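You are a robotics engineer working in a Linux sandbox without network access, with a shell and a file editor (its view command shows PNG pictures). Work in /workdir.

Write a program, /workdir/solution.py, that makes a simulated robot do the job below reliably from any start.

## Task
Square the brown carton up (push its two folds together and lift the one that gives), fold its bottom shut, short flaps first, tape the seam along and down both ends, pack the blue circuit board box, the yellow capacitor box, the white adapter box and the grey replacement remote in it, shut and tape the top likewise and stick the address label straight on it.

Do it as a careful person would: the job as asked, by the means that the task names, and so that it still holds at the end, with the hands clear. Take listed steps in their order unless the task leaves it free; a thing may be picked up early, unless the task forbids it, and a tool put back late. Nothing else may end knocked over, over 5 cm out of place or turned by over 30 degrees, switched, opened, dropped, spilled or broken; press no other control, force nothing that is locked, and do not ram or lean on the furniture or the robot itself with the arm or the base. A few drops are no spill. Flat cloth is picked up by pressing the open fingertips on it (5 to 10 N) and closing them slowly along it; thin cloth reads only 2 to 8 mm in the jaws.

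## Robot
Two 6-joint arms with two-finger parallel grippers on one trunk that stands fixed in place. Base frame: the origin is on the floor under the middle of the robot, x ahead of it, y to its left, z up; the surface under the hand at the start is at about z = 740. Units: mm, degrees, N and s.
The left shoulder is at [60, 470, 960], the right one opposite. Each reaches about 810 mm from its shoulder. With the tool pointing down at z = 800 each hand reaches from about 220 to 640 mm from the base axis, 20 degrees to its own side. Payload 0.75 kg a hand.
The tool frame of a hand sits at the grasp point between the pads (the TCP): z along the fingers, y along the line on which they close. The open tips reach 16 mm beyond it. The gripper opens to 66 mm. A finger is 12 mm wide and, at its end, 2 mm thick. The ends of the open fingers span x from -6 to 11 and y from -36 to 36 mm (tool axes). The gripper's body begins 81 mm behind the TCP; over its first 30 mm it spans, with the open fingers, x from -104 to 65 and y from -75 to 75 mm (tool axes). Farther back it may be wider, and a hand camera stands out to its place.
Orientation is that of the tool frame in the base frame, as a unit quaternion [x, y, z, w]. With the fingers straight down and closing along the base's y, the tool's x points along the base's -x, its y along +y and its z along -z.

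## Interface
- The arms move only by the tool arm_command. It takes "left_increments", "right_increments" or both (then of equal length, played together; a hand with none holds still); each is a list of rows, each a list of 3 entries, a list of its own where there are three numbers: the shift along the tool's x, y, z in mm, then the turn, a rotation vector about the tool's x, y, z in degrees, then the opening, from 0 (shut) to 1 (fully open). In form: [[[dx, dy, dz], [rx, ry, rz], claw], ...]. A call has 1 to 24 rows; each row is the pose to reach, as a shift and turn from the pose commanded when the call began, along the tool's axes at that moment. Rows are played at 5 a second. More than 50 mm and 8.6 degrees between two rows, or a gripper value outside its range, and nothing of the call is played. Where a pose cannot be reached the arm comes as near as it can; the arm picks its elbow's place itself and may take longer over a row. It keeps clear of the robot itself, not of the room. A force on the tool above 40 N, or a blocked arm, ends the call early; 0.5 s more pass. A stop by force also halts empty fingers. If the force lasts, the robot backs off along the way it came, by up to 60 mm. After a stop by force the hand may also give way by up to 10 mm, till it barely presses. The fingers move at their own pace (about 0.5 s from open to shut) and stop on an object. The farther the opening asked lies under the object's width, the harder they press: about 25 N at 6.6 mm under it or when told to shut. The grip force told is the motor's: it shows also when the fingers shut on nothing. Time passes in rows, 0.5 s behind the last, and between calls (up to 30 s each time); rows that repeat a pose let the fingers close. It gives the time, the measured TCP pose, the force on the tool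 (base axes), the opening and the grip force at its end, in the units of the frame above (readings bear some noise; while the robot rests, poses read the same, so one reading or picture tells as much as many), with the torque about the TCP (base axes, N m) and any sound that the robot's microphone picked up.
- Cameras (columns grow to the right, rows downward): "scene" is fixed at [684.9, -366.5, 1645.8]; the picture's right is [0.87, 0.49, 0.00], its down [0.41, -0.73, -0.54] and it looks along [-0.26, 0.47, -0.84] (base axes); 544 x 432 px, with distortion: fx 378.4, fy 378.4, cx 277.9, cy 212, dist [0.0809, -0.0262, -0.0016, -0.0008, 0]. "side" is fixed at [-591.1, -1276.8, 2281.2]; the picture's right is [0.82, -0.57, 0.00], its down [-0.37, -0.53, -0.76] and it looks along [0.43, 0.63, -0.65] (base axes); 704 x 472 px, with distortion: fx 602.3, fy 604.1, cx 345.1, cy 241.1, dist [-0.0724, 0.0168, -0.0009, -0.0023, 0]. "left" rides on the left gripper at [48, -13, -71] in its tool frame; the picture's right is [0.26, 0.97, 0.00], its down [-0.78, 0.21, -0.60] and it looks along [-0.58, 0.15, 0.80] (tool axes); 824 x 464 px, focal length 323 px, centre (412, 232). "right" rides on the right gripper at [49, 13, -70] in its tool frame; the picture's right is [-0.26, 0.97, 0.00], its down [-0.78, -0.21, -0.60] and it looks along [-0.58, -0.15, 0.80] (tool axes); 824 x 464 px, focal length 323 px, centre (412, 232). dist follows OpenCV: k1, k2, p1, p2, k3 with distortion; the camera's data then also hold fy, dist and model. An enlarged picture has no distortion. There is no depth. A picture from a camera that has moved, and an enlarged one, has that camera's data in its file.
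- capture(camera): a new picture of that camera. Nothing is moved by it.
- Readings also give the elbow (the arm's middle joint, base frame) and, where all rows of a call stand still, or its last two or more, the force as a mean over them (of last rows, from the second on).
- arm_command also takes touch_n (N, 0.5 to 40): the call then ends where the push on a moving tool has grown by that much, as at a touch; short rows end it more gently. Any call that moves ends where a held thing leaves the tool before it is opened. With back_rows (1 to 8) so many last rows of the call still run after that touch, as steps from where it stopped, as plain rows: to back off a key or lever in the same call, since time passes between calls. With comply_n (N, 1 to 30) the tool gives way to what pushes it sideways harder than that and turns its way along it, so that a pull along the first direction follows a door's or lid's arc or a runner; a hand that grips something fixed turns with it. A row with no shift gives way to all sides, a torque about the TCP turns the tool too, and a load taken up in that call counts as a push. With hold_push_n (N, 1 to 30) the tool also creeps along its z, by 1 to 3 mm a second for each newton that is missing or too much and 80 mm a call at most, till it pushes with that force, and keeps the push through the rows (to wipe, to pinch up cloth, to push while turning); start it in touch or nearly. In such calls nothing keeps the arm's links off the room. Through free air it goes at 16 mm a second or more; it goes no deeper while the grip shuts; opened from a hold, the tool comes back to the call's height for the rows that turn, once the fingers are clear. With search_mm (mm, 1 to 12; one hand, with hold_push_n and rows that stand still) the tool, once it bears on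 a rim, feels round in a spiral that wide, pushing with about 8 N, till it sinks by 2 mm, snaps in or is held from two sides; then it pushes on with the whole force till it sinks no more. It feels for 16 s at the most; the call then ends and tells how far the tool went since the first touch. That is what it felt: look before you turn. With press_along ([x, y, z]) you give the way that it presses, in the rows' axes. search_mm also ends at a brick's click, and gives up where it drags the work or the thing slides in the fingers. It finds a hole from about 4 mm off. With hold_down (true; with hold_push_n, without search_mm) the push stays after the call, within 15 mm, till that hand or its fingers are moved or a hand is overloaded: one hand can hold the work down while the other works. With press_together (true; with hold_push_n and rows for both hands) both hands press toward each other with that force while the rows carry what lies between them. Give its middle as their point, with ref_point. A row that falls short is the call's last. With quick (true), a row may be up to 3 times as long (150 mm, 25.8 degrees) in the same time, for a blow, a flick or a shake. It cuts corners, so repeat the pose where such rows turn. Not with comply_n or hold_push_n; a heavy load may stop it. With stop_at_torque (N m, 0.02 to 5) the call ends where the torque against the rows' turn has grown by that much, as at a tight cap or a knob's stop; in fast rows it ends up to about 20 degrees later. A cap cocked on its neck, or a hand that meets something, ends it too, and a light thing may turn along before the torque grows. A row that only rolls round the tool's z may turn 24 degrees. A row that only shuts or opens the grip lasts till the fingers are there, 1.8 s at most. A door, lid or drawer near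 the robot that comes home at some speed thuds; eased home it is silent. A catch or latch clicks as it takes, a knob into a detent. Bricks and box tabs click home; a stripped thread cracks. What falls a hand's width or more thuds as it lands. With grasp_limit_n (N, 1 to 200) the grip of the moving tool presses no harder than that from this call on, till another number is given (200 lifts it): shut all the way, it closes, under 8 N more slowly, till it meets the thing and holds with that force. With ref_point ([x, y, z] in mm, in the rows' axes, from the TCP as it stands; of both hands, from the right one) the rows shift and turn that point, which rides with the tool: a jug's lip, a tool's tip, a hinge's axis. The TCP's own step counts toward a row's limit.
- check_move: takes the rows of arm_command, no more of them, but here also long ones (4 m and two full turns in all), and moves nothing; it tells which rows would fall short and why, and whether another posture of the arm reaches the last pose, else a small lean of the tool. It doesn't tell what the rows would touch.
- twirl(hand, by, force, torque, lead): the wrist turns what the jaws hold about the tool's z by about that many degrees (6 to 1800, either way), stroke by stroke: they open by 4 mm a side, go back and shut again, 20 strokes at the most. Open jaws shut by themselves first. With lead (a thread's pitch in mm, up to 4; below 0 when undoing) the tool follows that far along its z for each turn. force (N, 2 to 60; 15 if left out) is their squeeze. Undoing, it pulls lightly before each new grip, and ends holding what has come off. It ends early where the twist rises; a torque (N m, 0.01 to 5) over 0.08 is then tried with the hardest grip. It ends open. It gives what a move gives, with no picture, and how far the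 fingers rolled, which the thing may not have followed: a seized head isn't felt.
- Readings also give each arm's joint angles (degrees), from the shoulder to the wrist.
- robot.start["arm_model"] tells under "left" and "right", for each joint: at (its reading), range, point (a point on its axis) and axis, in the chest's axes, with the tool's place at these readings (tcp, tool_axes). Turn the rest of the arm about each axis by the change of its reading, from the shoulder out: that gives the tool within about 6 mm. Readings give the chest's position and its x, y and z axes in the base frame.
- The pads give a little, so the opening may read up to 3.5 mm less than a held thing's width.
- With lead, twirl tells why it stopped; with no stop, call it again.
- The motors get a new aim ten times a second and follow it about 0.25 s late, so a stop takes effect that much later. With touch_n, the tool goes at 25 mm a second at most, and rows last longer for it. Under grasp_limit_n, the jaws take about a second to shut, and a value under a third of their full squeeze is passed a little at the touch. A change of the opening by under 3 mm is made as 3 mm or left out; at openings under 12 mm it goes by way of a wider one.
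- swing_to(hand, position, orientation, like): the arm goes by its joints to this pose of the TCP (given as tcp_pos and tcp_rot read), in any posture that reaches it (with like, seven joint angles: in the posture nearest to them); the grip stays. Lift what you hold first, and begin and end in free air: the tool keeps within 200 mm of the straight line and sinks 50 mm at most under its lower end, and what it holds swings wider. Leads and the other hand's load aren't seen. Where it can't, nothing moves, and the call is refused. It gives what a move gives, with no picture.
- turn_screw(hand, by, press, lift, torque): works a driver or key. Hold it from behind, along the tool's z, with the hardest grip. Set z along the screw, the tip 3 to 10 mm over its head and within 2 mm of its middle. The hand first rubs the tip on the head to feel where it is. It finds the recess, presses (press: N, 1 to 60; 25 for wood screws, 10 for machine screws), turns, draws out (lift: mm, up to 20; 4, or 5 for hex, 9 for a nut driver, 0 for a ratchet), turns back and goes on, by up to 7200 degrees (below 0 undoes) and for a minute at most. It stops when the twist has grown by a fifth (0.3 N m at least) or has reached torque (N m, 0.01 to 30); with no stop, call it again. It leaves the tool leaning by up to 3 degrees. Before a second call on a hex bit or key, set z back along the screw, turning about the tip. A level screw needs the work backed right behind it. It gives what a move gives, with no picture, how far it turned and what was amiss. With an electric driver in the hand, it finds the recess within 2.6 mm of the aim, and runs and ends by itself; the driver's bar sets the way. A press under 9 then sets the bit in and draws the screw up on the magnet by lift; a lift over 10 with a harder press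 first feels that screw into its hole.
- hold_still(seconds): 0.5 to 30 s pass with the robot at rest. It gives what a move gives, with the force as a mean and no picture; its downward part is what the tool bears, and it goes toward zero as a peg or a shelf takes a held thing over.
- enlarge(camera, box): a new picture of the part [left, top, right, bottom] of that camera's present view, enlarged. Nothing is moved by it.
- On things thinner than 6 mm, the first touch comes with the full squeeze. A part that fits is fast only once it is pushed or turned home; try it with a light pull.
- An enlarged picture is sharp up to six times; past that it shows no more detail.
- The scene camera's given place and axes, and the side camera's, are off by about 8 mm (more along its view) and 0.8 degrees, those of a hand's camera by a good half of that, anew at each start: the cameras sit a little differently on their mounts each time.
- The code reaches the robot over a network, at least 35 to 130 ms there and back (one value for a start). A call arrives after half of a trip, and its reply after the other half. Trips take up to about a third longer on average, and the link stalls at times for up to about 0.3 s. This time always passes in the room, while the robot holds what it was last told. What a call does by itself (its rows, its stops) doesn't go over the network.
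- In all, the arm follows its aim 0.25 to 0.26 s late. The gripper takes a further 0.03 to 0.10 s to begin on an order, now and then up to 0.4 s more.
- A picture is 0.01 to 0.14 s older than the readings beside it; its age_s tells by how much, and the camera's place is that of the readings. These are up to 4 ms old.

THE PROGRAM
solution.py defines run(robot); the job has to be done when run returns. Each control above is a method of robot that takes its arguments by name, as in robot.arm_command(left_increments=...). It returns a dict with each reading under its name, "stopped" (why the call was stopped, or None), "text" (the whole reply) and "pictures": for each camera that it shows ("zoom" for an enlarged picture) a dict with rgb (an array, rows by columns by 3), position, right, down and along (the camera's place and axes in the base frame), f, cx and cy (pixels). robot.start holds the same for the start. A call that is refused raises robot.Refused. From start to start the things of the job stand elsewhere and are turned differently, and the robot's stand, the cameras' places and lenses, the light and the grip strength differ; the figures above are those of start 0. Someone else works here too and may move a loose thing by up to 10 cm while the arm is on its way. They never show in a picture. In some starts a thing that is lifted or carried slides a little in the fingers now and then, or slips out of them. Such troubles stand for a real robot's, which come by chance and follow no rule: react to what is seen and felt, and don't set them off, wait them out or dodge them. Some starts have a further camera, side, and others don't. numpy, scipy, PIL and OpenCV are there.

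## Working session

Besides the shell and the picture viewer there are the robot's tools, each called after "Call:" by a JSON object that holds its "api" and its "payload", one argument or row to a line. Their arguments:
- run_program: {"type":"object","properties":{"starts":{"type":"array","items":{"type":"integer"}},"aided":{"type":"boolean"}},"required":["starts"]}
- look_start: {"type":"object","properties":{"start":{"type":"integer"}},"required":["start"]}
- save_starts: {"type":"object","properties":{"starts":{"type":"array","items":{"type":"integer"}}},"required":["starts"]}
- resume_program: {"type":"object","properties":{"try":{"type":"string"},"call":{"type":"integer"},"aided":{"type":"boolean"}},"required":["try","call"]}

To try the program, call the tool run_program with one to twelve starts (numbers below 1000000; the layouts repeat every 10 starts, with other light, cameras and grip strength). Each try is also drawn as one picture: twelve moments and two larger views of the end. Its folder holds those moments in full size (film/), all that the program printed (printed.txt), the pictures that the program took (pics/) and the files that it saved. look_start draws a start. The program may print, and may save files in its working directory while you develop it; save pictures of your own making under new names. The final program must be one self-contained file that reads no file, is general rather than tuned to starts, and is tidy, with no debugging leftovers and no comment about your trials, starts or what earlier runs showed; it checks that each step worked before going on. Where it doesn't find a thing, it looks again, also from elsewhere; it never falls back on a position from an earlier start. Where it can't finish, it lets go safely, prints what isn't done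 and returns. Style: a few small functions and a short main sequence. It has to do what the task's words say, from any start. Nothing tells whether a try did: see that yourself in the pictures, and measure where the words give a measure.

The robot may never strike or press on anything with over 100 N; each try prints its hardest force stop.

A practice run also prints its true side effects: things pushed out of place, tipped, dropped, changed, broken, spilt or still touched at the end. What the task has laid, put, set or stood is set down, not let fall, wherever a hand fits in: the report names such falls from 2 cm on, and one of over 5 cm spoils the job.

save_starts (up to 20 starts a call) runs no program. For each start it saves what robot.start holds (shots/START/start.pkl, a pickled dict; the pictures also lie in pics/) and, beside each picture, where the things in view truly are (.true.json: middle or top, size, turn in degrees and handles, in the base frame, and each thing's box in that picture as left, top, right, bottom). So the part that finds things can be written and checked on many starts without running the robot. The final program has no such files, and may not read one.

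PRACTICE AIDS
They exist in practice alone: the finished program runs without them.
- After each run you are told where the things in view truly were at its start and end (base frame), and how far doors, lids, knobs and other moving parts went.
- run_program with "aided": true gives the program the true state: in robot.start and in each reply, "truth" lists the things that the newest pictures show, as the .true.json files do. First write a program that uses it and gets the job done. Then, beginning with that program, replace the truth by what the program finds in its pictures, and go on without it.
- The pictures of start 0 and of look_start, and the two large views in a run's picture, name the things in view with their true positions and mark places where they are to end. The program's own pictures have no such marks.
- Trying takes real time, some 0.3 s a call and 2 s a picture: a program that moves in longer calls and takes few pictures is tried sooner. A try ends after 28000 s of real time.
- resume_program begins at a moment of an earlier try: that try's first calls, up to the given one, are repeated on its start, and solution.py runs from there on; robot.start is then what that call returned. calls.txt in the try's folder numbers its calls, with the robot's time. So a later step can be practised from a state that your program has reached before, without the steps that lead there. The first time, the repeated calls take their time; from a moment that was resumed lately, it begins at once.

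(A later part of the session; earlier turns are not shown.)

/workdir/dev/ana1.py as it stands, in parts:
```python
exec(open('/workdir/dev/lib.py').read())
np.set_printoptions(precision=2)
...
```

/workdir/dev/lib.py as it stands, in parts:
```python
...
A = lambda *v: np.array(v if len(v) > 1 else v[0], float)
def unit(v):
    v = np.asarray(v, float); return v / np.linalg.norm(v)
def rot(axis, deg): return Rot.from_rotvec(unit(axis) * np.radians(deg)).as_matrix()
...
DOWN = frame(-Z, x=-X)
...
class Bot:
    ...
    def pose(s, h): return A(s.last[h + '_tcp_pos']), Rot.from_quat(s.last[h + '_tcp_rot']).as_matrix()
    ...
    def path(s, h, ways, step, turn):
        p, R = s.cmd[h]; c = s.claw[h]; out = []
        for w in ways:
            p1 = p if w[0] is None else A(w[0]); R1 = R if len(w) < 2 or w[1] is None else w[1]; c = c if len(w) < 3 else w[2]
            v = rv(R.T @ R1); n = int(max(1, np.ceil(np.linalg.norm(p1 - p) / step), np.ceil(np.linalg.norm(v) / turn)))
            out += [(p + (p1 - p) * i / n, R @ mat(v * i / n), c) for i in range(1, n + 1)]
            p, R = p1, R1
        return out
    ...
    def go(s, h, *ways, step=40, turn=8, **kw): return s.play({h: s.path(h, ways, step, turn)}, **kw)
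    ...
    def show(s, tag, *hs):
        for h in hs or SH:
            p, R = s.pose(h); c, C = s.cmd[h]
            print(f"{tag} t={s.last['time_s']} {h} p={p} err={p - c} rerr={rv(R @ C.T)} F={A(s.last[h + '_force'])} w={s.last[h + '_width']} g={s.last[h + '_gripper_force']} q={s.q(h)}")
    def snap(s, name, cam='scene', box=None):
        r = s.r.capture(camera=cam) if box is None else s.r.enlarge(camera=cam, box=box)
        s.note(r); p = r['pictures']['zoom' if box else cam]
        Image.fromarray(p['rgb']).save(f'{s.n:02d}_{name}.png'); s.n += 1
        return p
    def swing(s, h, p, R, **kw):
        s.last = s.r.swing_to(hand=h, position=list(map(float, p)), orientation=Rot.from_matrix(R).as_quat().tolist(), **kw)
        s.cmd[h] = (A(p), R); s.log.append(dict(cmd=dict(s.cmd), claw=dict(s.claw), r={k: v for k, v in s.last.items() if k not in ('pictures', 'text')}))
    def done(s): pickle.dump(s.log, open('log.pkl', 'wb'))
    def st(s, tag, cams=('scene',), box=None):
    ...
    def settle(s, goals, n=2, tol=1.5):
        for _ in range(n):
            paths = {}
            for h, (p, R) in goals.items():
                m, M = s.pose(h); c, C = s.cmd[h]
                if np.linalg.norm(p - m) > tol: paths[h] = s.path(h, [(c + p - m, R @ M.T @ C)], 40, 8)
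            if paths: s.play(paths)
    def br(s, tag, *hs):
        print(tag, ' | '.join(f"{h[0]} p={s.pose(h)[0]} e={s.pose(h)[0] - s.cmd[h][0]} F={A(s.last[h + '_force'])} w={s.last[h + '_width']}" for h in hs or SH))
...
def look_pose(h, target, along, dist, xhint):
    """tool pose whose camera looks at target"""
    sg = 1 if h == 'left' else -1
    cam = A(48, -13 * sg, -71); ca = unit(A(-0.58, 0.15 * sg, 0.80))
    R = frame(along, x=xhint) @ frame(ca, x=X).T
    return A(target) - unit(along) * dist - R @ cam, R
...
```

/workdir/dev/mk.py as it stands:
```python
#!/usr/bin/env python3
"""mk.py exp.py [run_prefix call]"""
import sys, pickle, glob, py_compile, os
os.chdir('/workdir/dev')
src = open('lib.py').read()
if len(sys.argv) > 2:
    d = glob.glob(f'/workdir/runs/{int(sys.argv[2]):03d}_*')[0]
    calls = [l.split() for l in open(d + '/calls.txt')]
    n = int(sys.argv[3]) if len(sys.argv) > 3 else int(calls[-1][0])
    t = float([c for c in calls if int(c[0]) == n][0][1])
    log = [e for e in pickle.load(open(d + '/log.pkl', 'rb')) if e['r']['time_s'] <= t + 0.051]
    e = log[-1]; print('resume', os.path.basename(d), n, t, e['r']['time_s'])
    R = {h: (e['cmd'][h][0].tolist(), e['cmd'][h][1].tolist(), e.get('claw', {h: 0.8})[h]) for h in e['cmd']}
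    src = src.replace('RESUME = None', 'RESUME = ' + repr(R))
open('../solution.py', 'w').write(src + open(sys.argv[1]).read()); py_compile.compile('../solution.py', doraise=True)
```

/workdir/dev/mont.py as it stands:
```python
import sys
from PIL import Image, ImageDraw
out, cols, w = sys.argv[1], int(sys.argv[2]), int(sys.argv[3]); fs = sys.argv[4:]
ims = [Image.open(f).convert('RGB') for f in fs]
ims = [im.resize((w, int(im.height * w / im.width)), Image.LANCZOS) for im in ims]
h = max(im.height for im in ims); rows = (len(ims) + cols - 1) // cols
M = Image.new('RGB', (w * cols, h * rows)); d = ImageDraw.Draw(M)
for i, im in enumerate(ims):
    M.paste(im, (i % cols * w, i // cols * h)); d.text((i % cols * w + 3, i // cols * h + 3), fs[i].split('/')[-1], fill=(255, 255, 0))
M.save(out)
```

Call:
{"api": "resume_program", "payload": {
  "try": "009_start3",
  "call": 20,
  "aided": true
}}

```text
start 3: the program ran to its end; ended at 38 s after 15 calls; force stops 0; side effects: so carton right is still touched; so carton back is still touched; so carton left is still touched; picture: runs/011_start3/film.png
truly, at the start (base frame, mm): brown carton middle [421.0, 206.0, 742.0], turned -83.0 degrees; blue circuit board box middle [353.0, 543.0, 753.0], turned 30.0 degrees; brown carton inside top [376.0, 201.0, 818.0], turned -83.0 degrees; yellow capacitor box middle [340.0, 414.0, 755.0], turned -103.0 degrees; white adapter box middle [496.0, 416.0, 757.0], turned -49.0 degrees; grey replacement remote middle [451.0, -303.0, 749.0], turned -15.0 degrees; address label middle [614.0, 496.0, 815.0], turned -73.0 degrees; brown carton back bottom flap middle [350.0, 47.0, 751.0], turned to 0.0 degrees (shut 90.0, open 0.0); brown carton back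 wall middle [438.0, 58.0, 751.0], turned to 178.0 degrees (shut 90.0, open 0.0); brown carton right wall middle [442.0, 23.0, 744.0], turned to 2.0 degrees (shut 90.0, open 0.0); brown carton front bottom flap middle [332.0, 196.0, 742.0], turned to 0.0 degrees (shut 90.0, open 0.0); brown carton left bottom flap middle [332.0, 231.0, 748.0], turned to 0.0 degrees (shut 90.0, open 0.0); red tape gun middle [466.0, -152.0, 769.0], turned 0.0 degrees; brown carton back top flap middle [526.0, 68.0, 751.0], turned to 0.0 degrees (shut 90.0, open 0.0); brown carton left wall middle [417.0, 241.0, 748.0], turned to 2.0 degrees (shut 90.0, open 0.0); brown carton front top flap middle [509.0, 217.0, 742.0], turned to 0.0 degrees (shut 90.0, open 0.0)
truly, at the end (base frame, mm): brown carton middle [432.0, 221.0, 744.0], turned -83.0 degrees; blue circuit board box middle [353.0, 543.0, 753.0], turned 30.0 degrees; brown carton inside top [388.0, 214.0, 821.0], turned -83.0 degrees; yellow capacitor box middle [340.0, 414.0, 755.0], turned -103.0 degrees; white adapter box middle [496.0, 416.0, 757.0], turned -49.0 degrees; grey replacement remote middle [451.0, -303.0, 749.0], turned -15.0 degrees; address label middle [614.0, 496.0, 815.0], turned -73.0 degrees; brown carton left wall middle [419.0, 327.0, 824.0], turned to 86.9 degrees (shut 90.0, open 0.0); brown carton right wall middle [447.0, 105.0, 819.0], turned to 86.9 degrees (shut 90.0, open 0.0); brown carton left bottom flap middle [335.0, 316.0, 824.0], turned to 0.0 degrees (shut 90.0, open 0.0); brown carton left top flap middle [504.0, 337.0, 823.0], turned to 0.0 degrees (shut 90.0, open 0.0); brown carton right bottom flap middle [363.0, 94.0, 819.0], turned to 0.2 degrees (shut 90.0, open 0.0); brown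 carton right top flap middle [531.0, 115.0, 818.0], turned to 0.2 degrees (shut 90.0, open 0.0); brown carton back wall middle [434.0, 210.0, 898.0], turned to 93.1 degrees (shut 90.0, open 0.0); brown carton front bottom flap middle [344.0, 210.0, 745.0], turned to 0.1 degrees (shut 90.0, open 0.0); brown carton back bottom flap middle [346.0, 199.0, 898.0], turned to 0.0 degrees (shut 90.0, open 0.0)
truly, parts that move: brown carton back bottom flap turns from 90 (shut) to 0 (open) degrees: 0 at the start, 0 to 0 on the way, 0 at the end; brown carton back wall turns from 90 (shut) to 0 (open) degrees: 178 at the start, 93.1 to 178 on the way, 93.1 at the end; brown carton right wall turns from 90 (shut) to 0 (open) degrees: 2 at the start, 2 to 86.9 on the way, 86.9 at the end; brown carton front bottom flap turns from 90 (shut) to 0 (open) degrees: 0 at the start, 0 to 0.1 on the way, 0.1 at the end; brown carton left bottom flap turns from 90 (shut) to 0 (open) degrees: 0 at the start, 0 to 0 on the way, 0 at the end; brown carton back top flap turns from 90 (shut) to 0 (open) degrees: 0 at the start, 0 to 0 on the way, 0 at the end; brown carton left wall turns from 90 (shut) to 0 (open) degrees: 2 at the start, 2 to 86.9 on the way, 86.9 at the end; brown carton front top flap turns from 90 (shut) to 0 (open) degrees: 0 at the start, 0 to 0 on the way, 0 at the end
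a30 l p=[411.4 337.1 758.7] e=[ 6.3 11.9  2.3] F=[-0.6 15.4  6.6] w=53.1 | r p=[441.5 -40.1 801.8] e=[ 15.  -24.  -18.1] F=[  9.4 -10.    1.6] w=53.1
a30 C[425, 221, 742] y-85 t0 bw=159 fbf=0 lbf=0 ltf=0 lw=21 rbf=0 rtf=0 rw=21
a45 l p=[411.7 338.8 759.2] e=[6.9 8.7 3.8] F=[-0.2 12.9  7.7] w=53.1 | r p=[441.1 -17.6 839.7] e=[ 12.7 -19.7  -9.8] F=[ -0.9 -16.2   5.5] w=53.1
a45 C[426, 221, 742] y-85 t0 bbf=0 bw=140 fbf=0 lbf=0 ltf=0 lw=40 rbf=0 rtf=0 rw=40
a60 l p=[411.8 339.8 759.5] e=[7.1 6.8 4.8] F=[ 0.8 10.1  8.2] w=53.1 | r p=[436.   20.4 871.5] e=[ 8.2 -9.2  0.6] F=[-4.2 -9.1  4.3] w=53.1
a60 C[426, 221, 743] y-85 t1 bbf=0 bw=120 fbf=0 lbf=0 ltf=0 lw=60 rbf=0 rtf=0 rw=60
a75 l p=[411.4 337.3 759.6] e=[6.9 3.4 5.2] F=[-0.5  4.2  5.5] w=53.1 | r p=[428.3  59.7 888.7] e=[ 3.9 -5.   5.6] F=[ -8.2 -11.7   2. ] w=53.1
a75 C[426, 217, 744] y-84 t1 bbf=0 bw=102 fbf=0 lbf=0 ltf=0 lw=78 rbf=0 rtf=0 rw=78
a90 l p=[413.2 341.5 759.7] e=[8.8 7.1 5.6] F=[ 0.7 13.2  5.8] w=52.8 | r p=[437.8  86.4 891.5] e=[ 17.  -16.2   6.2] F=[-13.  -29.6   7.8] w=53.4
a90 C[432, 221, 744] y-83 t1 bbf=0 bw=93 fbf=0 lbf=0 ltf=0 lw=87 rbf=0 rtf=0 rw=87
```

```bash
cd /workdir/runs/011_start3; python3 ../../dev/mont.py /workdir/pics/m.png 3 560 04*.png 08*.png 09*.png; cd /workdir/dev; cat > e3.py <<'EOF'
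def run(robot):
    b = Bot(robot); u = rot(Z, 97) @ X
    b.st('s', ('scene', 'right'))
    for k in range(3):
        b.go('right', (b.cmd['right'][0] + u * 10,), step=5); b.br('push'); b.st('push')
    for k in range(5):
        b.go('right', (b.cmd['right'][0] - u * 30 - Z * 3 * k,), step=5); b.br('rel'); b.st('rel')
    for k in range(2):
        b.r.hold_still(seconds=10); b.st('wait')
    b.done()
EOF
./mk.py e3.py 11
```

```text
resume 011_start3 35 38.1 37.9
```

View /workdir/pics/m.png

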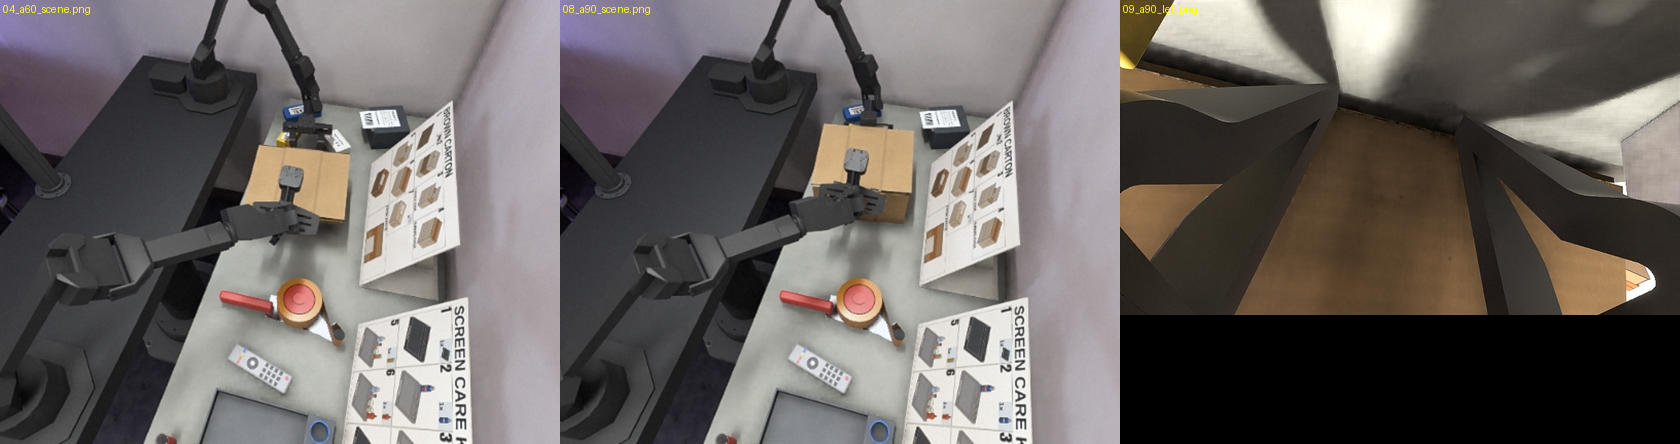

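Call:
{"api": "resume_program", "payload": {
  "try": "011_start3",
  "call": 35,
  "aided": true
}}

```text
start 3: the program ran to its end; ended at 75 s after 22 calls; force stops 1, the hardest at 40 N; side effects: none; picture: runs/012_start3/film.png
truly, at the start (base frame, mm): brown carton middle [421.0, 206.0, 742.0], turned -83.0 degrees; blue circuit board box middle [353.0, 543.0, 753.0], turned 30.0 degrees; brown carton inside top [376.0, 201.0, 818.0], turned -83.0 degrees; yellow capacitor box middle [340.0, 414.0, 755.0], turned -103.0 degrees; white adapter box middle [496.0, 416.0, 757.0], turned -49.0 degrees; grey replacement remote middle [451.0, -303.0, 749.0], turned -15.0 degrees; address label middle [614.0, 496.0, 815.0], turned -73.0 degrees; brown carton back bottom flap middle [350.0, 47.0, 751.0], turned to 0.0 degrees (shut 90.0, open 0.0); brown carton back wall middle [438.0, 58.0, 751.0], turned to 178.0 degrees (shut 90.0, open 0.0); brown carton right wall middle [442.0, 23.0, 744.0], turned to 2.0 degrees (shut 90.0, open 0.0); brown carton front bottom flap middle [332.0, 196.0, 742.0], turned to 0.0 degrees (shut 90.0, open 0.0); brown carton left bottom flap middle [332.0, 231.0, 748.0], turned to 0.0 degrees (shut 90.0, open 0.0); red tape gun middle [466.0, -152.0, 769.0], turned 0.0 degrees; brown carton back top flap middle [526.0, 68.0, 751.0], turned to 0.0 degrees (shut 90.0, open 0.0); brown carton left wall middle [417.0, 241.0, 748.0], turned to 2.0 degrees (shut 90.0, open 0.0); brown carton front top flap middle [509.0, 217.0, 742.0], turned to 0.0 degrees (shut 90.0, open 0.0)
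truly, at the end (base frame, mm): brown carton middle [440.0, 228.0, 742.0], turned -82.0 degrees; blue circuit board box middle [353.0, 543.0, 753.0], turned 30.0 degrees; brown carton inside top [396.0, 221.0, 818.0], turned -82.0 degrees; yellow capacitor box middle [340.0, 414.0, 755.0], turned -103.0 degrees; white adapter box middle [496.0, 416.0, 757.0], turned -49.0 degrees; grey replacement remote middle [451.0, -303.0, 749.0], turned -15.0 degrees; address label middle [614.0, 496.0, 815.0], turned -73.0 degrees; brown carton left wall middle [433.0, 279.0, 791.0], turned to 37.7 degrees (shut 90.0, open 0.0); brown carton left bottom flap middle [349.0, 267.0, 791.0], turned to 0.0 degrees (shut 90.0, open 0.0); brown carton left top flap middle [517.0, 291.0, 791.0], turned to 0.0 degrees (shut 90.0, open 0.0); brown carton right wall middle [465.0, 59.0, 788.0], turned to 37.7 degrees (shut 90.0, open 0.0); red tape gun middle [466.0, -152.0, 769.0], turned 0.0 degrees; brown carton right bottom flap middle [381.0, 47.0, 788.0], turned to 0.2 degrees (shut 90.0, open 0.0); brown carton front bottom flap middle [352.0, 215.0, 742.0], turned to 0.6 degrees (shut 90.0, open 0.0); brown carton back wall middle [457.0, 110.0, 837.0], turned to 142.3 degrees (shut 90.0, open 0.0); brown carton front top flap middle [528.0, 240.0, 742.0], turned to 0.4 degrees (shut 90.0, open 0.0)
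truly, parts that move: brown carton back bottom flap turns from 90 (shut) to 0 (open) degrees: 0 at the start, 0 to 0 on the way, 0 at the end; brown carton back wall turns from 90 (shut) to 0 (open) degrees: 178 at the start, 92.2 to 178 on the way, 142.3 at the end; brown carton right wall turns from 90 (shut) to 0 (open) degrees: 2 at the start, 2 to 87.8 on the way, 37.7 at the end; brown carton front bottom flap turns from 90 (shut) to 0 (open) degrees: 0 at the start, 0 to 0.6 on the way, 0.6 at the end; brown carton left bottom flap turns from 90 (shut) to 0 (open) degrees: 0 at the start, 0 to 0 on the way, 0 at the end; brown carton back top flap turns from 90 (shut) to 0 (open) degrees: 0 at the start, 0 to 0 on the way, 0 at the end; brown carton left wall turns from 90 (shut) to 0 (open) degrees: 2 at the start, 2 to 87.8 on the way, 37.7 at the end; brown carton front top flap turns from 90 (shut) to 0 (open) degrees: 0 at the start, 0 to 0.4 on the way, 0.4 at the end
s C[432, 221, 744] y-83 t1 bbf=0 bw=93 fbf=0 lbf=0 ltf=0 lw=87 rbf=0 rtf=0 rw=87
STOP stopped in row 3 (right hand): the force on the tool passed its limit at 40 N (the readings are from after the stop); the commanded pose is now the measured one
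push l p=[415.1 344.9 760.3] e=[10.7 10.5  6.2] F=[0.6 0.4 0.3] w=53.1 | r p=[444.3  93.5 891.8] e=[0. 0. 0.] F=[6.4 7.2 1.4] w=53.1
push C[438, 224, 742] y-82 t0 bbf=0 bw=92 fbf=0 lbf=0 ltf=0 lw=88 rbf=0 rtf=0 rw=88
push l p=[415.6 346.2 760.1] e=[11.2 11.8  6. ] F=[0.1 0.8 1.6] w=53.1 | r p=[450.9  96.2 899.7] e=[ 7.8 -7.2  7.9] F=[-11.4 -16.1  -0.2] w=53.1
push C[441, 226, 745] y-81 t2 bbf=0 bw=94 fbf=0 lbf=0 ltf=0 lw=86 rbf=0 rtf=0 rw=86
push l p=[417.1 348.8 760.6] e=[12.7 14.4  6.5] F=[-0.4  5.6  2.6] w=53.1 | r p=[456.7 100.2 897.5] e=[ 14.8 -13.2   5.7] F=[-13.6 -20.7  -0.2] w=53.1
push C[444, 227, 744] y-80 t1 bbf=0 bw=92 fbf=0 lbf=0 ltf=0 lw=88 rbf=0 rtf=0 rw=88
rel l p=[416.1 347.7 760.3] e=[11.7 13.3  6.2] F=[0.2 2.1 0.1] w=53.1 | r p=[450.3  81.2 887.2] e=[ 4.8 -2.4 -4.6] F=[12.7 10.4  2.4] w=52.8
rel C[442, 228, 742] y-81 t0 bbf=0 bw=97 fbf=0 lbf=0 ltf=0 lw=83 rbf=0 rtf=0 rw=83
rel l p=[415.8 346.7 760.2] e=[11.4 12.3  6.1] F=[ 0.2  0.9 -0.5] w=53.1 | r p=[454.   50.  879.8] e=[ 4.8 -3.8 -9. ] F=[11.3  8.3  0.2] w=52.8
rel C[442, 228, 742] y-81 t0 bbf=0 bw=110 fbf=0 lbf=0 ltf=0 lw=70 rbf=0 rtf=0 rw=70
rel l p=[415.6 346.3 760.2] e=[11.2 11.9  6.1] F=[ 0.5  0.2 -0.6] w=53.1 | r p=[453.4  21.4 868.2] e=[  0.6  -2.6 -14.6] F=[11.7  9.5 -2.8] w=53.1
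rel C[440, 227, 742] y-82 t0 bbf=0 bw=124 fbf=1 lbf=0 ltf=0 lw=56 rbf=0 rtf=0 rw=56
rel l p=[415.4 346.4 760.1] e=[11. 12.  6.] F=[0.2 0.9 0.6] w=53.1 | r p=[456.5  -8.1 861.3] e=[  0.   -2.3 -12.5] F=[ 9.4  7.6 -2.1] w=53.1
rel C[440, 228, 742] y-82 t0 bbf=0 bw=142 fbf=1 lbf=0 ltf=0 lw=38 rbf=0 rtf=0 rw=38
rel l p=[415.3 346.3 760.1] e=[10.9 11.9  6. ] F=[-0.5 -0.5  0.1] w=53.1 | r p=[460.  -37.1 849.8] e=[ -0.1  -1.6 -12. ] F=[ 9.7  7.1 -3.8] w=53.1
rel C[440, 228, 742] y-82 t0 bw=142 fbf=1 lbf=0 ltf=0 lw=38 rbf=0 rtf=0 rw=38
wait C[440, 228, 742] y-82 t0 bw=142 fbf=1 lbf=0 ltf=0 lw=38 rbf=0 rtf=0 rw=38
wait C[440, 228, 742] y-82 t0 bw=142 fbf=1 ftf=0 lbf=0 ltf=0 lw=38 rbf=0 rw=38
```

```bash
cd /workdir/dev
cat > e5.py <<'EOF'
def run(robot):
    b = Bot(robot); t = b.truth['red tape gun']; print(t)
    c = A(t['centre']); gx = rot(Z, t['yaw']) @ X; gy = np.cross(Z, gx)
    b.swing('right', *look_pose('right', c + gx * 0, A(0.1, 0.0, -1), 260, -X)); b.snap('top', 'right')
    b.go('right', look_pose('right', c + gx * 120, A(0.25, 0.05, -1), 190, -X)); b.snap('top2', 'right'); b.snap('top2z', 'right', [330, 170, 530, 290])
    b.go('right', look_pose('right', c - gx * 90, A(0.0, 0.8, -0.6), 220, -Z)); b.snap('side', 'right')
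    b.go('right', (A(250, -250, 1000), DOWN))
    b.snap('z1', 'scene', [195, 250, 285, 340]); b.snap('z2', 'scene', [265, 260, 355, 350])
    g = A(t['handles'][0]) + gx * 30; R = rot(Z, t['yaw']) @ DOWN
    b.go('right', (g + Z * 80, R, 1)); b.go('right', (g - Z * 2, R), step=15); b.settle({'right': (g - Z * 6, R)}); b.show('at', 'right'); b.snap('at', 'right')
    b.go('right', (None, None, 0)); b.show('grip', 'right')
    b.go('right', (b.cmd['right'][0] + Z * 80,), step=8); b.show('lift', 'right'); b.st('lift', ('scene', 'right')); print(b.truth.get('red tape gun'))
    print(robot.hold_still(seconds=5)['text']); b.st('lift2', ('right',)); print(b.truth.get('red tape gun'))
    b.done()
EOF
./mk.py e5.py
```

```text
(no output)
```

Call:
{"api": "run_program", "payload": {
  "starts": [3],
  "aided": true
}}

```text
start 3: the program ran to its end; ended at 26 s after 21 calls; force stops 0; side effects: so gun is still touched; picture: runs/013_start3/film.png
truly, at the start (base frame, mm): brown carton middle [421.0, 206.0, 742.0], turned -83.0 degrees; blue circuit board box middle [353.0, 543.0, 753.0], turned 30.0 degrees; brown carton inside top [376.0, 201.0, 818.0], turned -83.0 degrees; yellow capacitor box middle [340.0, 414.0, 755.0], turned -103.0 degrees; white adapter box middle [496.0, 416.0, 757.0], turned -49.0 degrees; grey replacement remote middle [451.0, -303.0, 749.0], turned -15.0 degrees; address label middle [614.0, 496.0, 815.0], turned -73.0 degrees; brown carton back bottom flap middle [350.0, 47.0, 751.0], turned to 0.0 degrees (shut 90.0, open 0.0); brown carton back wall middle [438.0, 58.0, 751.0], turned to 178.0 degrees (shut 90.0, open 0.0); brown carton right wall middle [442.0, 23.0, 744.0], turned to 2.0 degrees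 (shut 90.0, open 0.0); brown carton front bottom flap middle [332.0, 196.0, 742.0], turned to 0.0 degrees (shut 90.0, open 0.0); brown carton left bottom flap middle [332.0, 231.0, 748.0], turned to 0.0 degrees (shut 90.0, open 0.0); red tape gun middle [466.0, -152.0, 769.0], turned 0.0 degrees; brown carton back top flap middle [526.0, 68.0, 751.0], turned to 0.0 degrees (shut 90.0, open 0.0); brown carton left wall middle [417.0, 241.0, 748.0], turned to 2.0 degrees (shut 90.0, open 0.0); brown carton front top flap middle [509.0, 217.0, 742.0], turned to 0.0 degrees (shut 90.0, open 0.0)
truly, at the end (base frame, mm): brown carton middle [421.0, 206.0, 742.0], turned -83.0 degrees; blue circuit board box middle [353.0, 543.0, 753.0], turned 30.0 degrees; brown carton inside top [376.0, 201.0, 818.0], turned -83.0 degrees; yellow capacitor box middle [340.0, 414.0, 755.0], turned -103.0 degrees; white adapter box middle [496.0, 416.0, 757.0], turned -49.0 degrees; grey replacement remote middle [451.0, -303.0, 749.0], turned -15.0 degrees; address label middle [614.0, 496.0, 815.0], turned -73.0 degrees; red tape gun middle [471.0, -153.0, 808.0], turned -3.0 degrees; brown carton right bottom flap middle [358.0, 13.0, 744.0], turned to -0.0 degrees (shut 90.0, open 0.0); brown carton right wall middle [442.0, 23.0, 744.0], turned to 2.0 degrees (shut 90.0, open 0.0); brown carton back bottom flap middle [350.0, 47.0, 751.0], turned to 0.0 degrees (shut 90.0, open 0.0); brown carton back wall middle [438.0, 58.0, 751.0], turned to 178.0 degrees (shut 90.0, open 0.0); brown carton right top flap middle [527.0, 33.0, 744.0], turned to -0.0 degrees (shut 90.0, open 0.0); brown carton back top flap middle [526.0, 68.0, 751.0], turned to 0.0 degrees (shut 90.0, open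 0.0); red screen brush middle [318.0, -478.0, 785.0], turned -90.0 degrees; screen care caddy middle [502.0, -465.0, 755.0], turned -90.0 degrees
truly, parts that move: brown carton back bottom flap turns from 90 (shut) to 0 (open) degrees: 0 at the start, 0 to 0 on the way, 0 at the end; brown carton back wall turns from 90 (shut) to 0 (open) degrees: 178 at the start, 178 to 178 on the way, 178 at the end; brown carton right wall turns from 90 (shut) to 0 (open) degrees: 2 at the start, 2 to 2 on the way, 2 at the end; brown carton front bottom flap turns from 90 (shut) to 0 (open) degrees: 0 at the start, 0 to 0 on the way, 0 at the end; brown carton left bottom flap turns from 90 (shut) to 0 (open) degrees: 0 at the start, 0 to 0 on the way, 0 at the end; brown carton back top flap turns from 90 (shut) to 0 (open) degrees: 0 at the start, 0 to 0 on the way, 0 at the end; brown carton left wall turns from 90 (shut) to 0 (open) degrees: 2 at the start, 2 to 2 on the way, 2 at the end; brown carton front top flap turns from 90 (shut) to 0 (open) degrees: 0 at the start, 0 to 0 on the way, 0 at the end
{'name': 'red tape gun', 'centre': [466.0, -152.0, 769.0], 'size': [307.0, 125.0, 58.0], 'yaw': 0.0, 'tilt': 0, 'foot_top_z': [740.0, 798.0], 'handles': [[373.0, -170.0, 769.0]]}
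UNREACHABLE right [1, 2, 3] [ 502.1 -154.2  904.9]
UNREACHABLE right [0] [ 543.  -165.3  866.7]
at t=16.2 right p=[ 403.4 -169.4  759.5] err=[-74.1  -5.4  37. ] rerr=[-2.2  5.2 -0.1] F=[-6.9 -6.   3.2] w=66.0 g=0.1 q=[41.1 38.1 93.7  0.2 48.  40.8]
grip t=17.7 right p=[ 404.8 -168.9  759.9] err=[-72.7  -4.9  37.4] rerr=[-2.2  5.   0. ] F=[-4.9 -2.6  1.8] w=22.2 g=33.2 q=[41.1 38.2 93.4  0.2 48.  40.6]
lift t=20.3 right p=[ 405.3 -171.3  814.1] err=[-72.2  -7.3  11.6] rerr=[-3.9  7.2 -0. ] F=[-1.4 -0.1 -8.6] w=21.9 g=32.9 q=[40.8 33.3 89.9  0.2 59.4 40.4]
lift C[421, 206, 742] y-83 t0 bbf=0 btf=0 bw=178 rbf=-0 rtf=-0 rw=2
{'name': 'red tape gun', 'centre': [469.0, -154.0, 807.0], 'size': [307.0, 125.0, 58.0], 'yaw': -3.0, 'tilt': 15, 'foot_top_z': [738.0, 875.0], 'handles': [[377.0, -166.0, 830.0]]}
time_s: 26.4
left_tcp_pos: [329.6, 398.5, 1074.1]
left_tcp_rot: [0.0, 1.0, 0.001, -0.005]
left_force: [-0.3, -0.2, -0.4]
left_mean force: [-0.11, -0.03, -0.03]
left_ft_torque: [0.02, -0.02, 0.04]
left_width: 66.0
left_gripper_force: 0.0
left_joint angles: [14.8, -14.7, 0.0, 103.1, 0.1, 92.3, 14.7]
left_elbow: [42.0, 475.0, 1264.8]
right_tcp_pos: [407.3, -170.4, 817.4]
right_tcp_rot: [-0.001, 1.0, -0.011, -0.015]
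right_force: [0.4, 0.4, -8.6]
right_mean force: [-0.62, -0.07, -8.16]
right_ft_torque: [0.0, 0.16, -0.05]
right_width: 21.6
right_gripper_force: 32.7
right_joint angles: [40.7, 33.1, 0.0, 89.6, 0.2, 59.5, 40.4]
right_elbow: [222.0, -331.0, 1178.9]
chest position: [-0.2, 0.1, 959.8]
chest axes: [[1.0, 0.0, -0.0001], [0.0, 1.0, 0.0], [0.0001, 0.0, 1.0]]
lift2 C[421, 206, 742] y-83 t0 bbf=0 btf=0 bw=178 rbf=-0 rtf=-0 rw=2
{'name': 'red tape gun', 'centre': [471.0, -153.0, 808.0], 'size': [307.0, 125.0, 58.0], 'yaw': -3.0, 'tilt': 16, 'foot_top_z': [738.0, 879.0], 'handles': [[380.0, -165.0, 833.0]]}
```

```bash
cd /workdir/runs/013_start3; python3 ../../dev/mont.py /workdir/pics/m.png 3 640 00*.png 02*.png 03*.png 06*.png 09*.png; python3 ../../dev/mont.py /workdir/pics/m2.png 3 544 04*.png 05*.png 07*.png
```

```text
(no output)
```

View /workdir/pics/m.png

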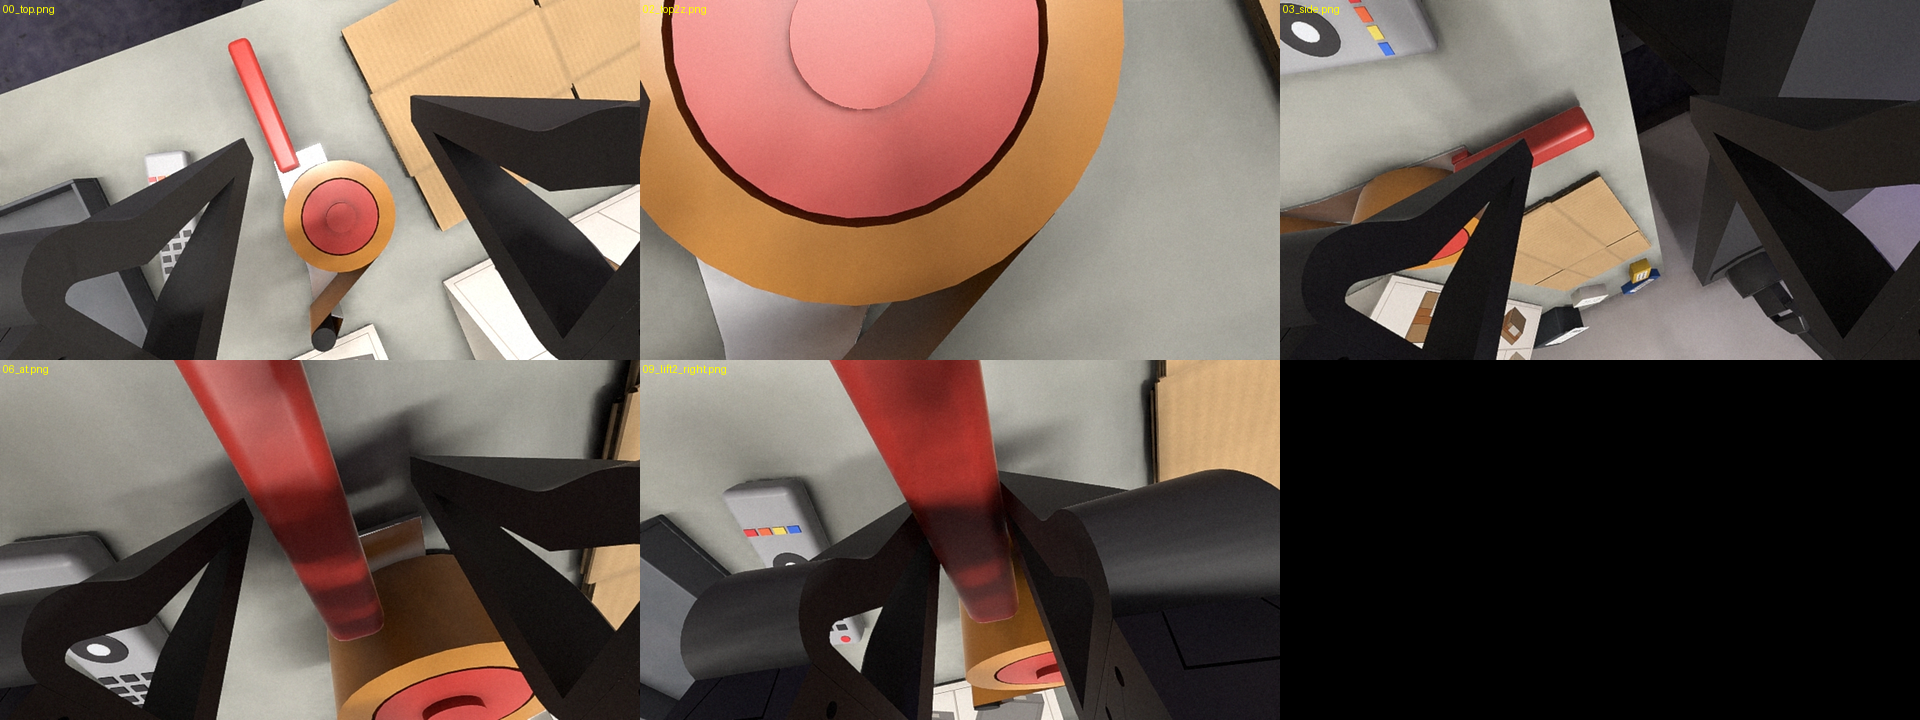

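View /workdir/pics/m2.png

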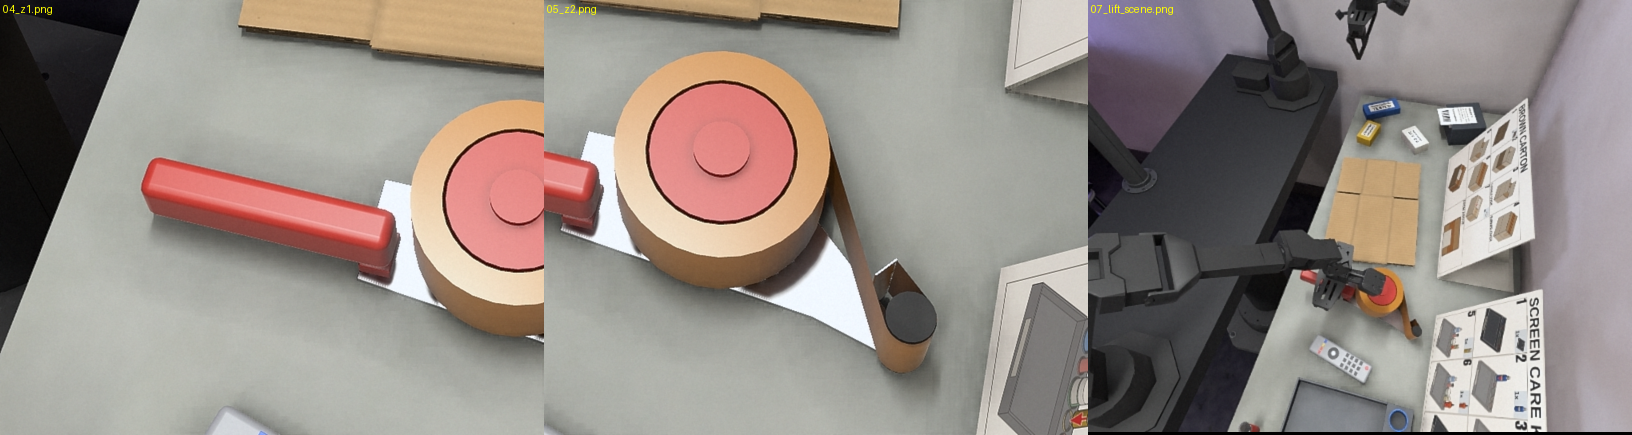

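```bash
cd /workdir/dev; ls ../runs/013_start3/pics; cat > vis.py <<'EOF'
exec(open('/workdir/dev/lib.py').read())
def load(path):
    c = json.load(open(path.replace('.png', '.json'))); c = {k: (A(v) if isinstance(v, list) else v) for k, v in c.items()}
    c['rgb'] = np.array(Image.open(path).convert('RGB')); return c
def project(c, P):
    d = np.asarray(P, float) - c['position']; z = d @ c['along']; x = d @ c['right'] / z; y = d @ c['down'] / z
    if c.get('dist') is not None:
        k1, k2, p1, p2, k3 = c['dist']; r = x * x + y * y; s = 1 + k1 * r + k2 * r * r + k3 * r**3
        x, y = x * s + 2 * p1 * x * y + p2 * (r + 2 * x * x), y * s + p1 * (r + 2 * y * y) + 2 * p2 * x * y
    return np.stack([c['cx'] + c['f'] * x, c['cy'] + c.get('fy', c['f']) * y], -1)
def ray(c, u, v): return unit(c['along'] + c['right'] * (u - c['cx']) / c['f'] + c['down'] * (v - c['cy']) / c.get('fy', c['f']))
def hit(c, u, v, z): d = ray(c, u, v); return c['position'] + d * (z - c['position'][2]) / d[2]
def plan(c, x0, x1, y0, y1, z, s=2):
    xs, ys = np.meshgrid(np.arange(x0, x1, 1 / s), np.arange(y1, y0, -1 / s))
    uv = project(c, np.stack([xs, ys, xs * 0 + z], -1)).astype(np.float32)
    return cv2.remap(c['rgb'], uv[..., 0], uv[..., 1], cv2.INTER_LINEAR)
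EOF
python3 - <<'EOF'
exec(open('/workdir/dev/vis.py').read())
d='/workdir/runs/013_start3/pics/'
a=load(d+'005_zoom.png'); b=load(d+'006_zoom.png')
for n,c,pts in [('plate',a,[(385,181,742),(358,277,742)]),('handle',a,[(146,168,789),(154,158,789),(392,212,789),(386,240,789),(141,186,789)]),
  ('roll',b,[(721-544,51,795),(614-544,150,795),(829-544,150,795),(721-544,258,795)]),('roller',b,[(911-544,291,795),(885-544,316,795),(937-544,316,795),(911-544,342,795)]),
  ('blade',b,[(896-544,260,793),(875-544,277,793),(921-544,293,793)]),('rollerbase',b,[(903-544,373,745)]),('rollbase',b,[(721-544,288,745)])]:
    print(n,[hit(c,*p) for p in pts])
im=np.maximum(plan(a,300,640,-230,-70,794,4),0); im2=plan(b,300,640,-230,-70,794,4); m=im2.sum(2)>0; im[m]=im2[m]
for x in range(300,640,20): cv2.line(im,((x-300)*4,0),((x-300)*4,640),(0,0,255),1); cv2.putText(im,str(x),((x-300)*4+2,12),0,0.4,(255,255,0))
for y in range(-220,-70,20): cv2.line(im,(0,(-70-y)*4),(1360,(-70-y)*4),(0,0,255),1); cv2.putText(im,str(y),(2,(-70-y)*4-2),0,0.4,(255,255,0))
Image.fromarray(im).save('/workdir/pics/m.png')
EOF
```

```text
000_left.json
000_left.png
000_right.json
000_right.png
000_scene.json
000_scene.png
000_side.json
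000_side.png
002_right.json
002_right.png
004_right.json
004_right.png
005_zoom.json
005_zoom.png
008_right.json
008_right.png
010_zoom.json
010_zoom.png
011_zoom.json
011_zoom.png
017_right.json
017_right.png
021_scene.json
021_scene.png
022_right.json
022_right.png
025_right.json
025_right.pngTraceback (most recent call last):
  File "<stdin>", line 3, in <module>
  File "<string>", line 3, in load
FileNotFoundError: [Errno 2] No such file or directory: '/workdir/runs/013_start3/pics/006_zoom.json'
```

View /workdir/pics/m.png

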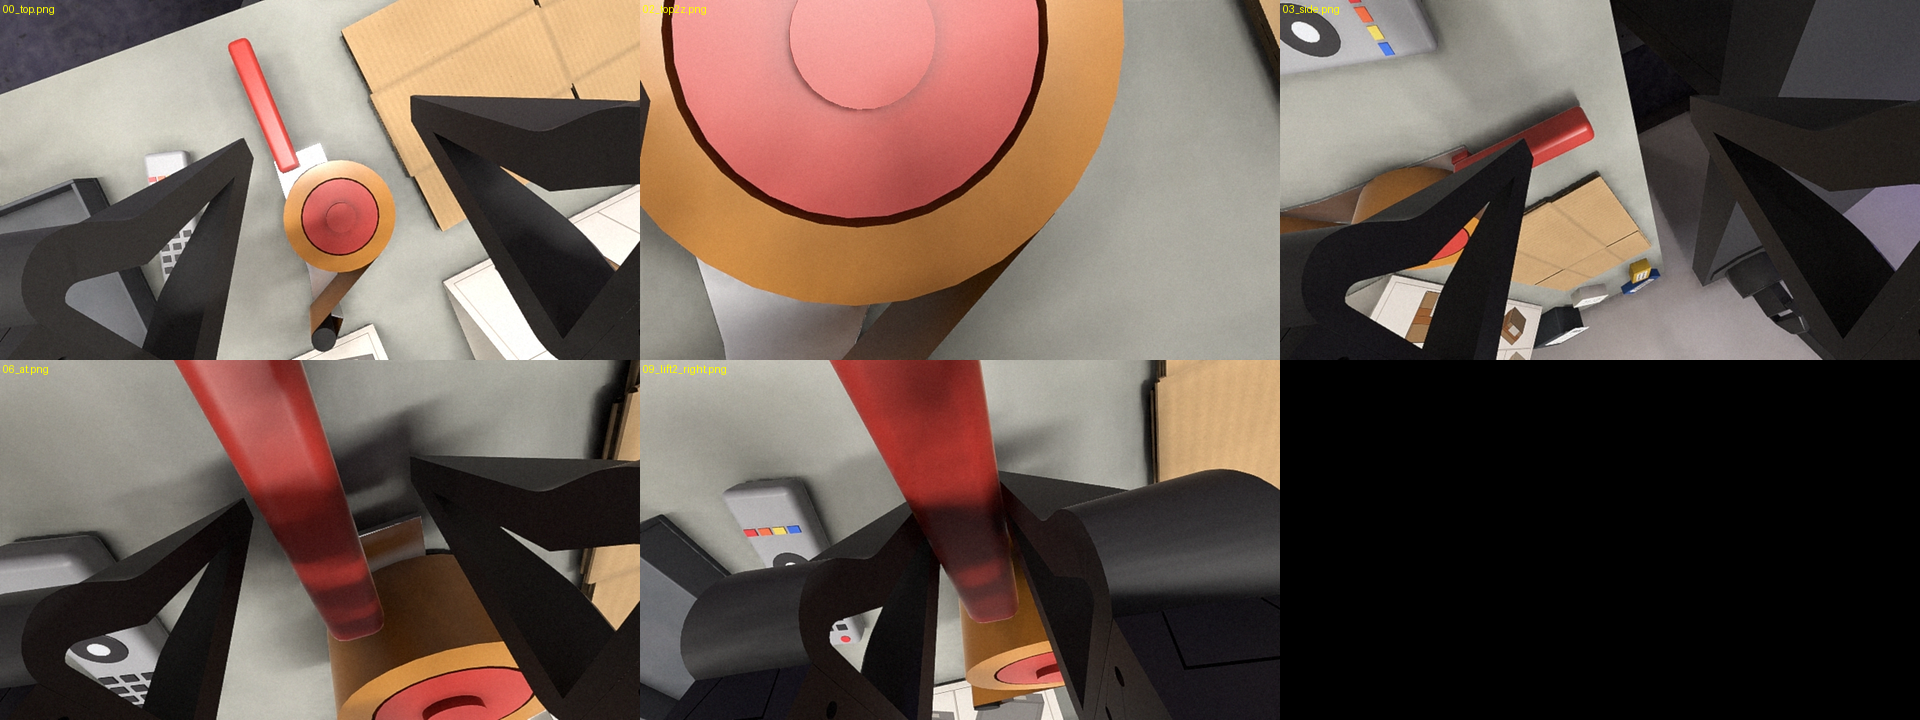

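```bash
cd /workdir/dev; python3 - <<'EOF'
exec(open('/workdir/dev/vis.py').read())
d='/workdir/runs/013_start3/pics/'
a=load(d+'010_zoom.png'); b=load(d+'011_zoom.png')
for n,c,pts in [('plate',a,[(385,181,742),(358,277,742)]),('handle',a,[(146,168,789),(154,158,789),(392,212,789),(386,240,789),(141,186,789)]),
  ('roll',b,[(721-544,51,795),(614-544,150,795),(829-544,150,795),(721-544,258,795)]),('roller',b,[(911-544,291,795),(885-544,316,795),(937-544,316,795),(911-544,342,795)]),
  ('blade',b,[(896-544,260,793),(875-544,277,793),(921-544,293,793)]),('rollerbase',b,[(903-544,373,745)]),('rollbase',b,[(721-544,288,745)])]:
    print(n,[hit(c,*p) for p in pts])
im=plan(a,300,640,-230,-70,794,3); im2=plan(b,300,640,-230,-70,794,3); m=im2.sum(2)>0; im[m]=im2[m]
for x in range(300,640,20): cv2.line(im,((x-300)*3,0),((x-300)*3,640),(0,0,255),1); cv2.putText(im,str(x),((x-300)*3+2,12),0,0.4,(255,255,0))
for y in range(-220,-70,20): cv2.line(im,(0,(-70-y)*3),(1360,(-70-y)*3),(0,0,255),1); cv2.putText(im,str(y),(2,(-70-y)*3-2),0,0.4,(255,255,0))
Image.fromarray(im).save('/workdir/pics/m.png')
EOF
```

```text
plate [array([ 445.9, -134.1,  742. ]), array([ 446. , -187.7,  742. ])]
handle [array([ 333.5, -174. ,  789. ]), array([ 335.6, -167.9,  789. ]), array([ 459.9, -166.7,  789. ]), array([ 460.8, -181.3,  789. ]), array([ 334.2, -183.6,  789. ])]
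roll [array([507.5, -95.4, 795. ]), array([ 467.9, -159.8,  795. ]), array([ 571.1, -134.4,  795. ]), array([ 531.2, -199.9,  795. ])]
roller [array([ 622. , -193.9,  795. ]), array([ 612. , -208.4,  795. ]), array([ 635.7, -202.6,  795. ]), array([ 625.9, -217.4,  795. ])]
blade [array([ 612.7, -180.2,  793. ]), array([ 604.3, -190.7,  793. ]), array([ 626.8, -193. ,  793. ])]
rollerbase [array([ 628. , -218.1,  745. ])]
rollbase [array([ 532.4, -198.7,  745. ])]
```

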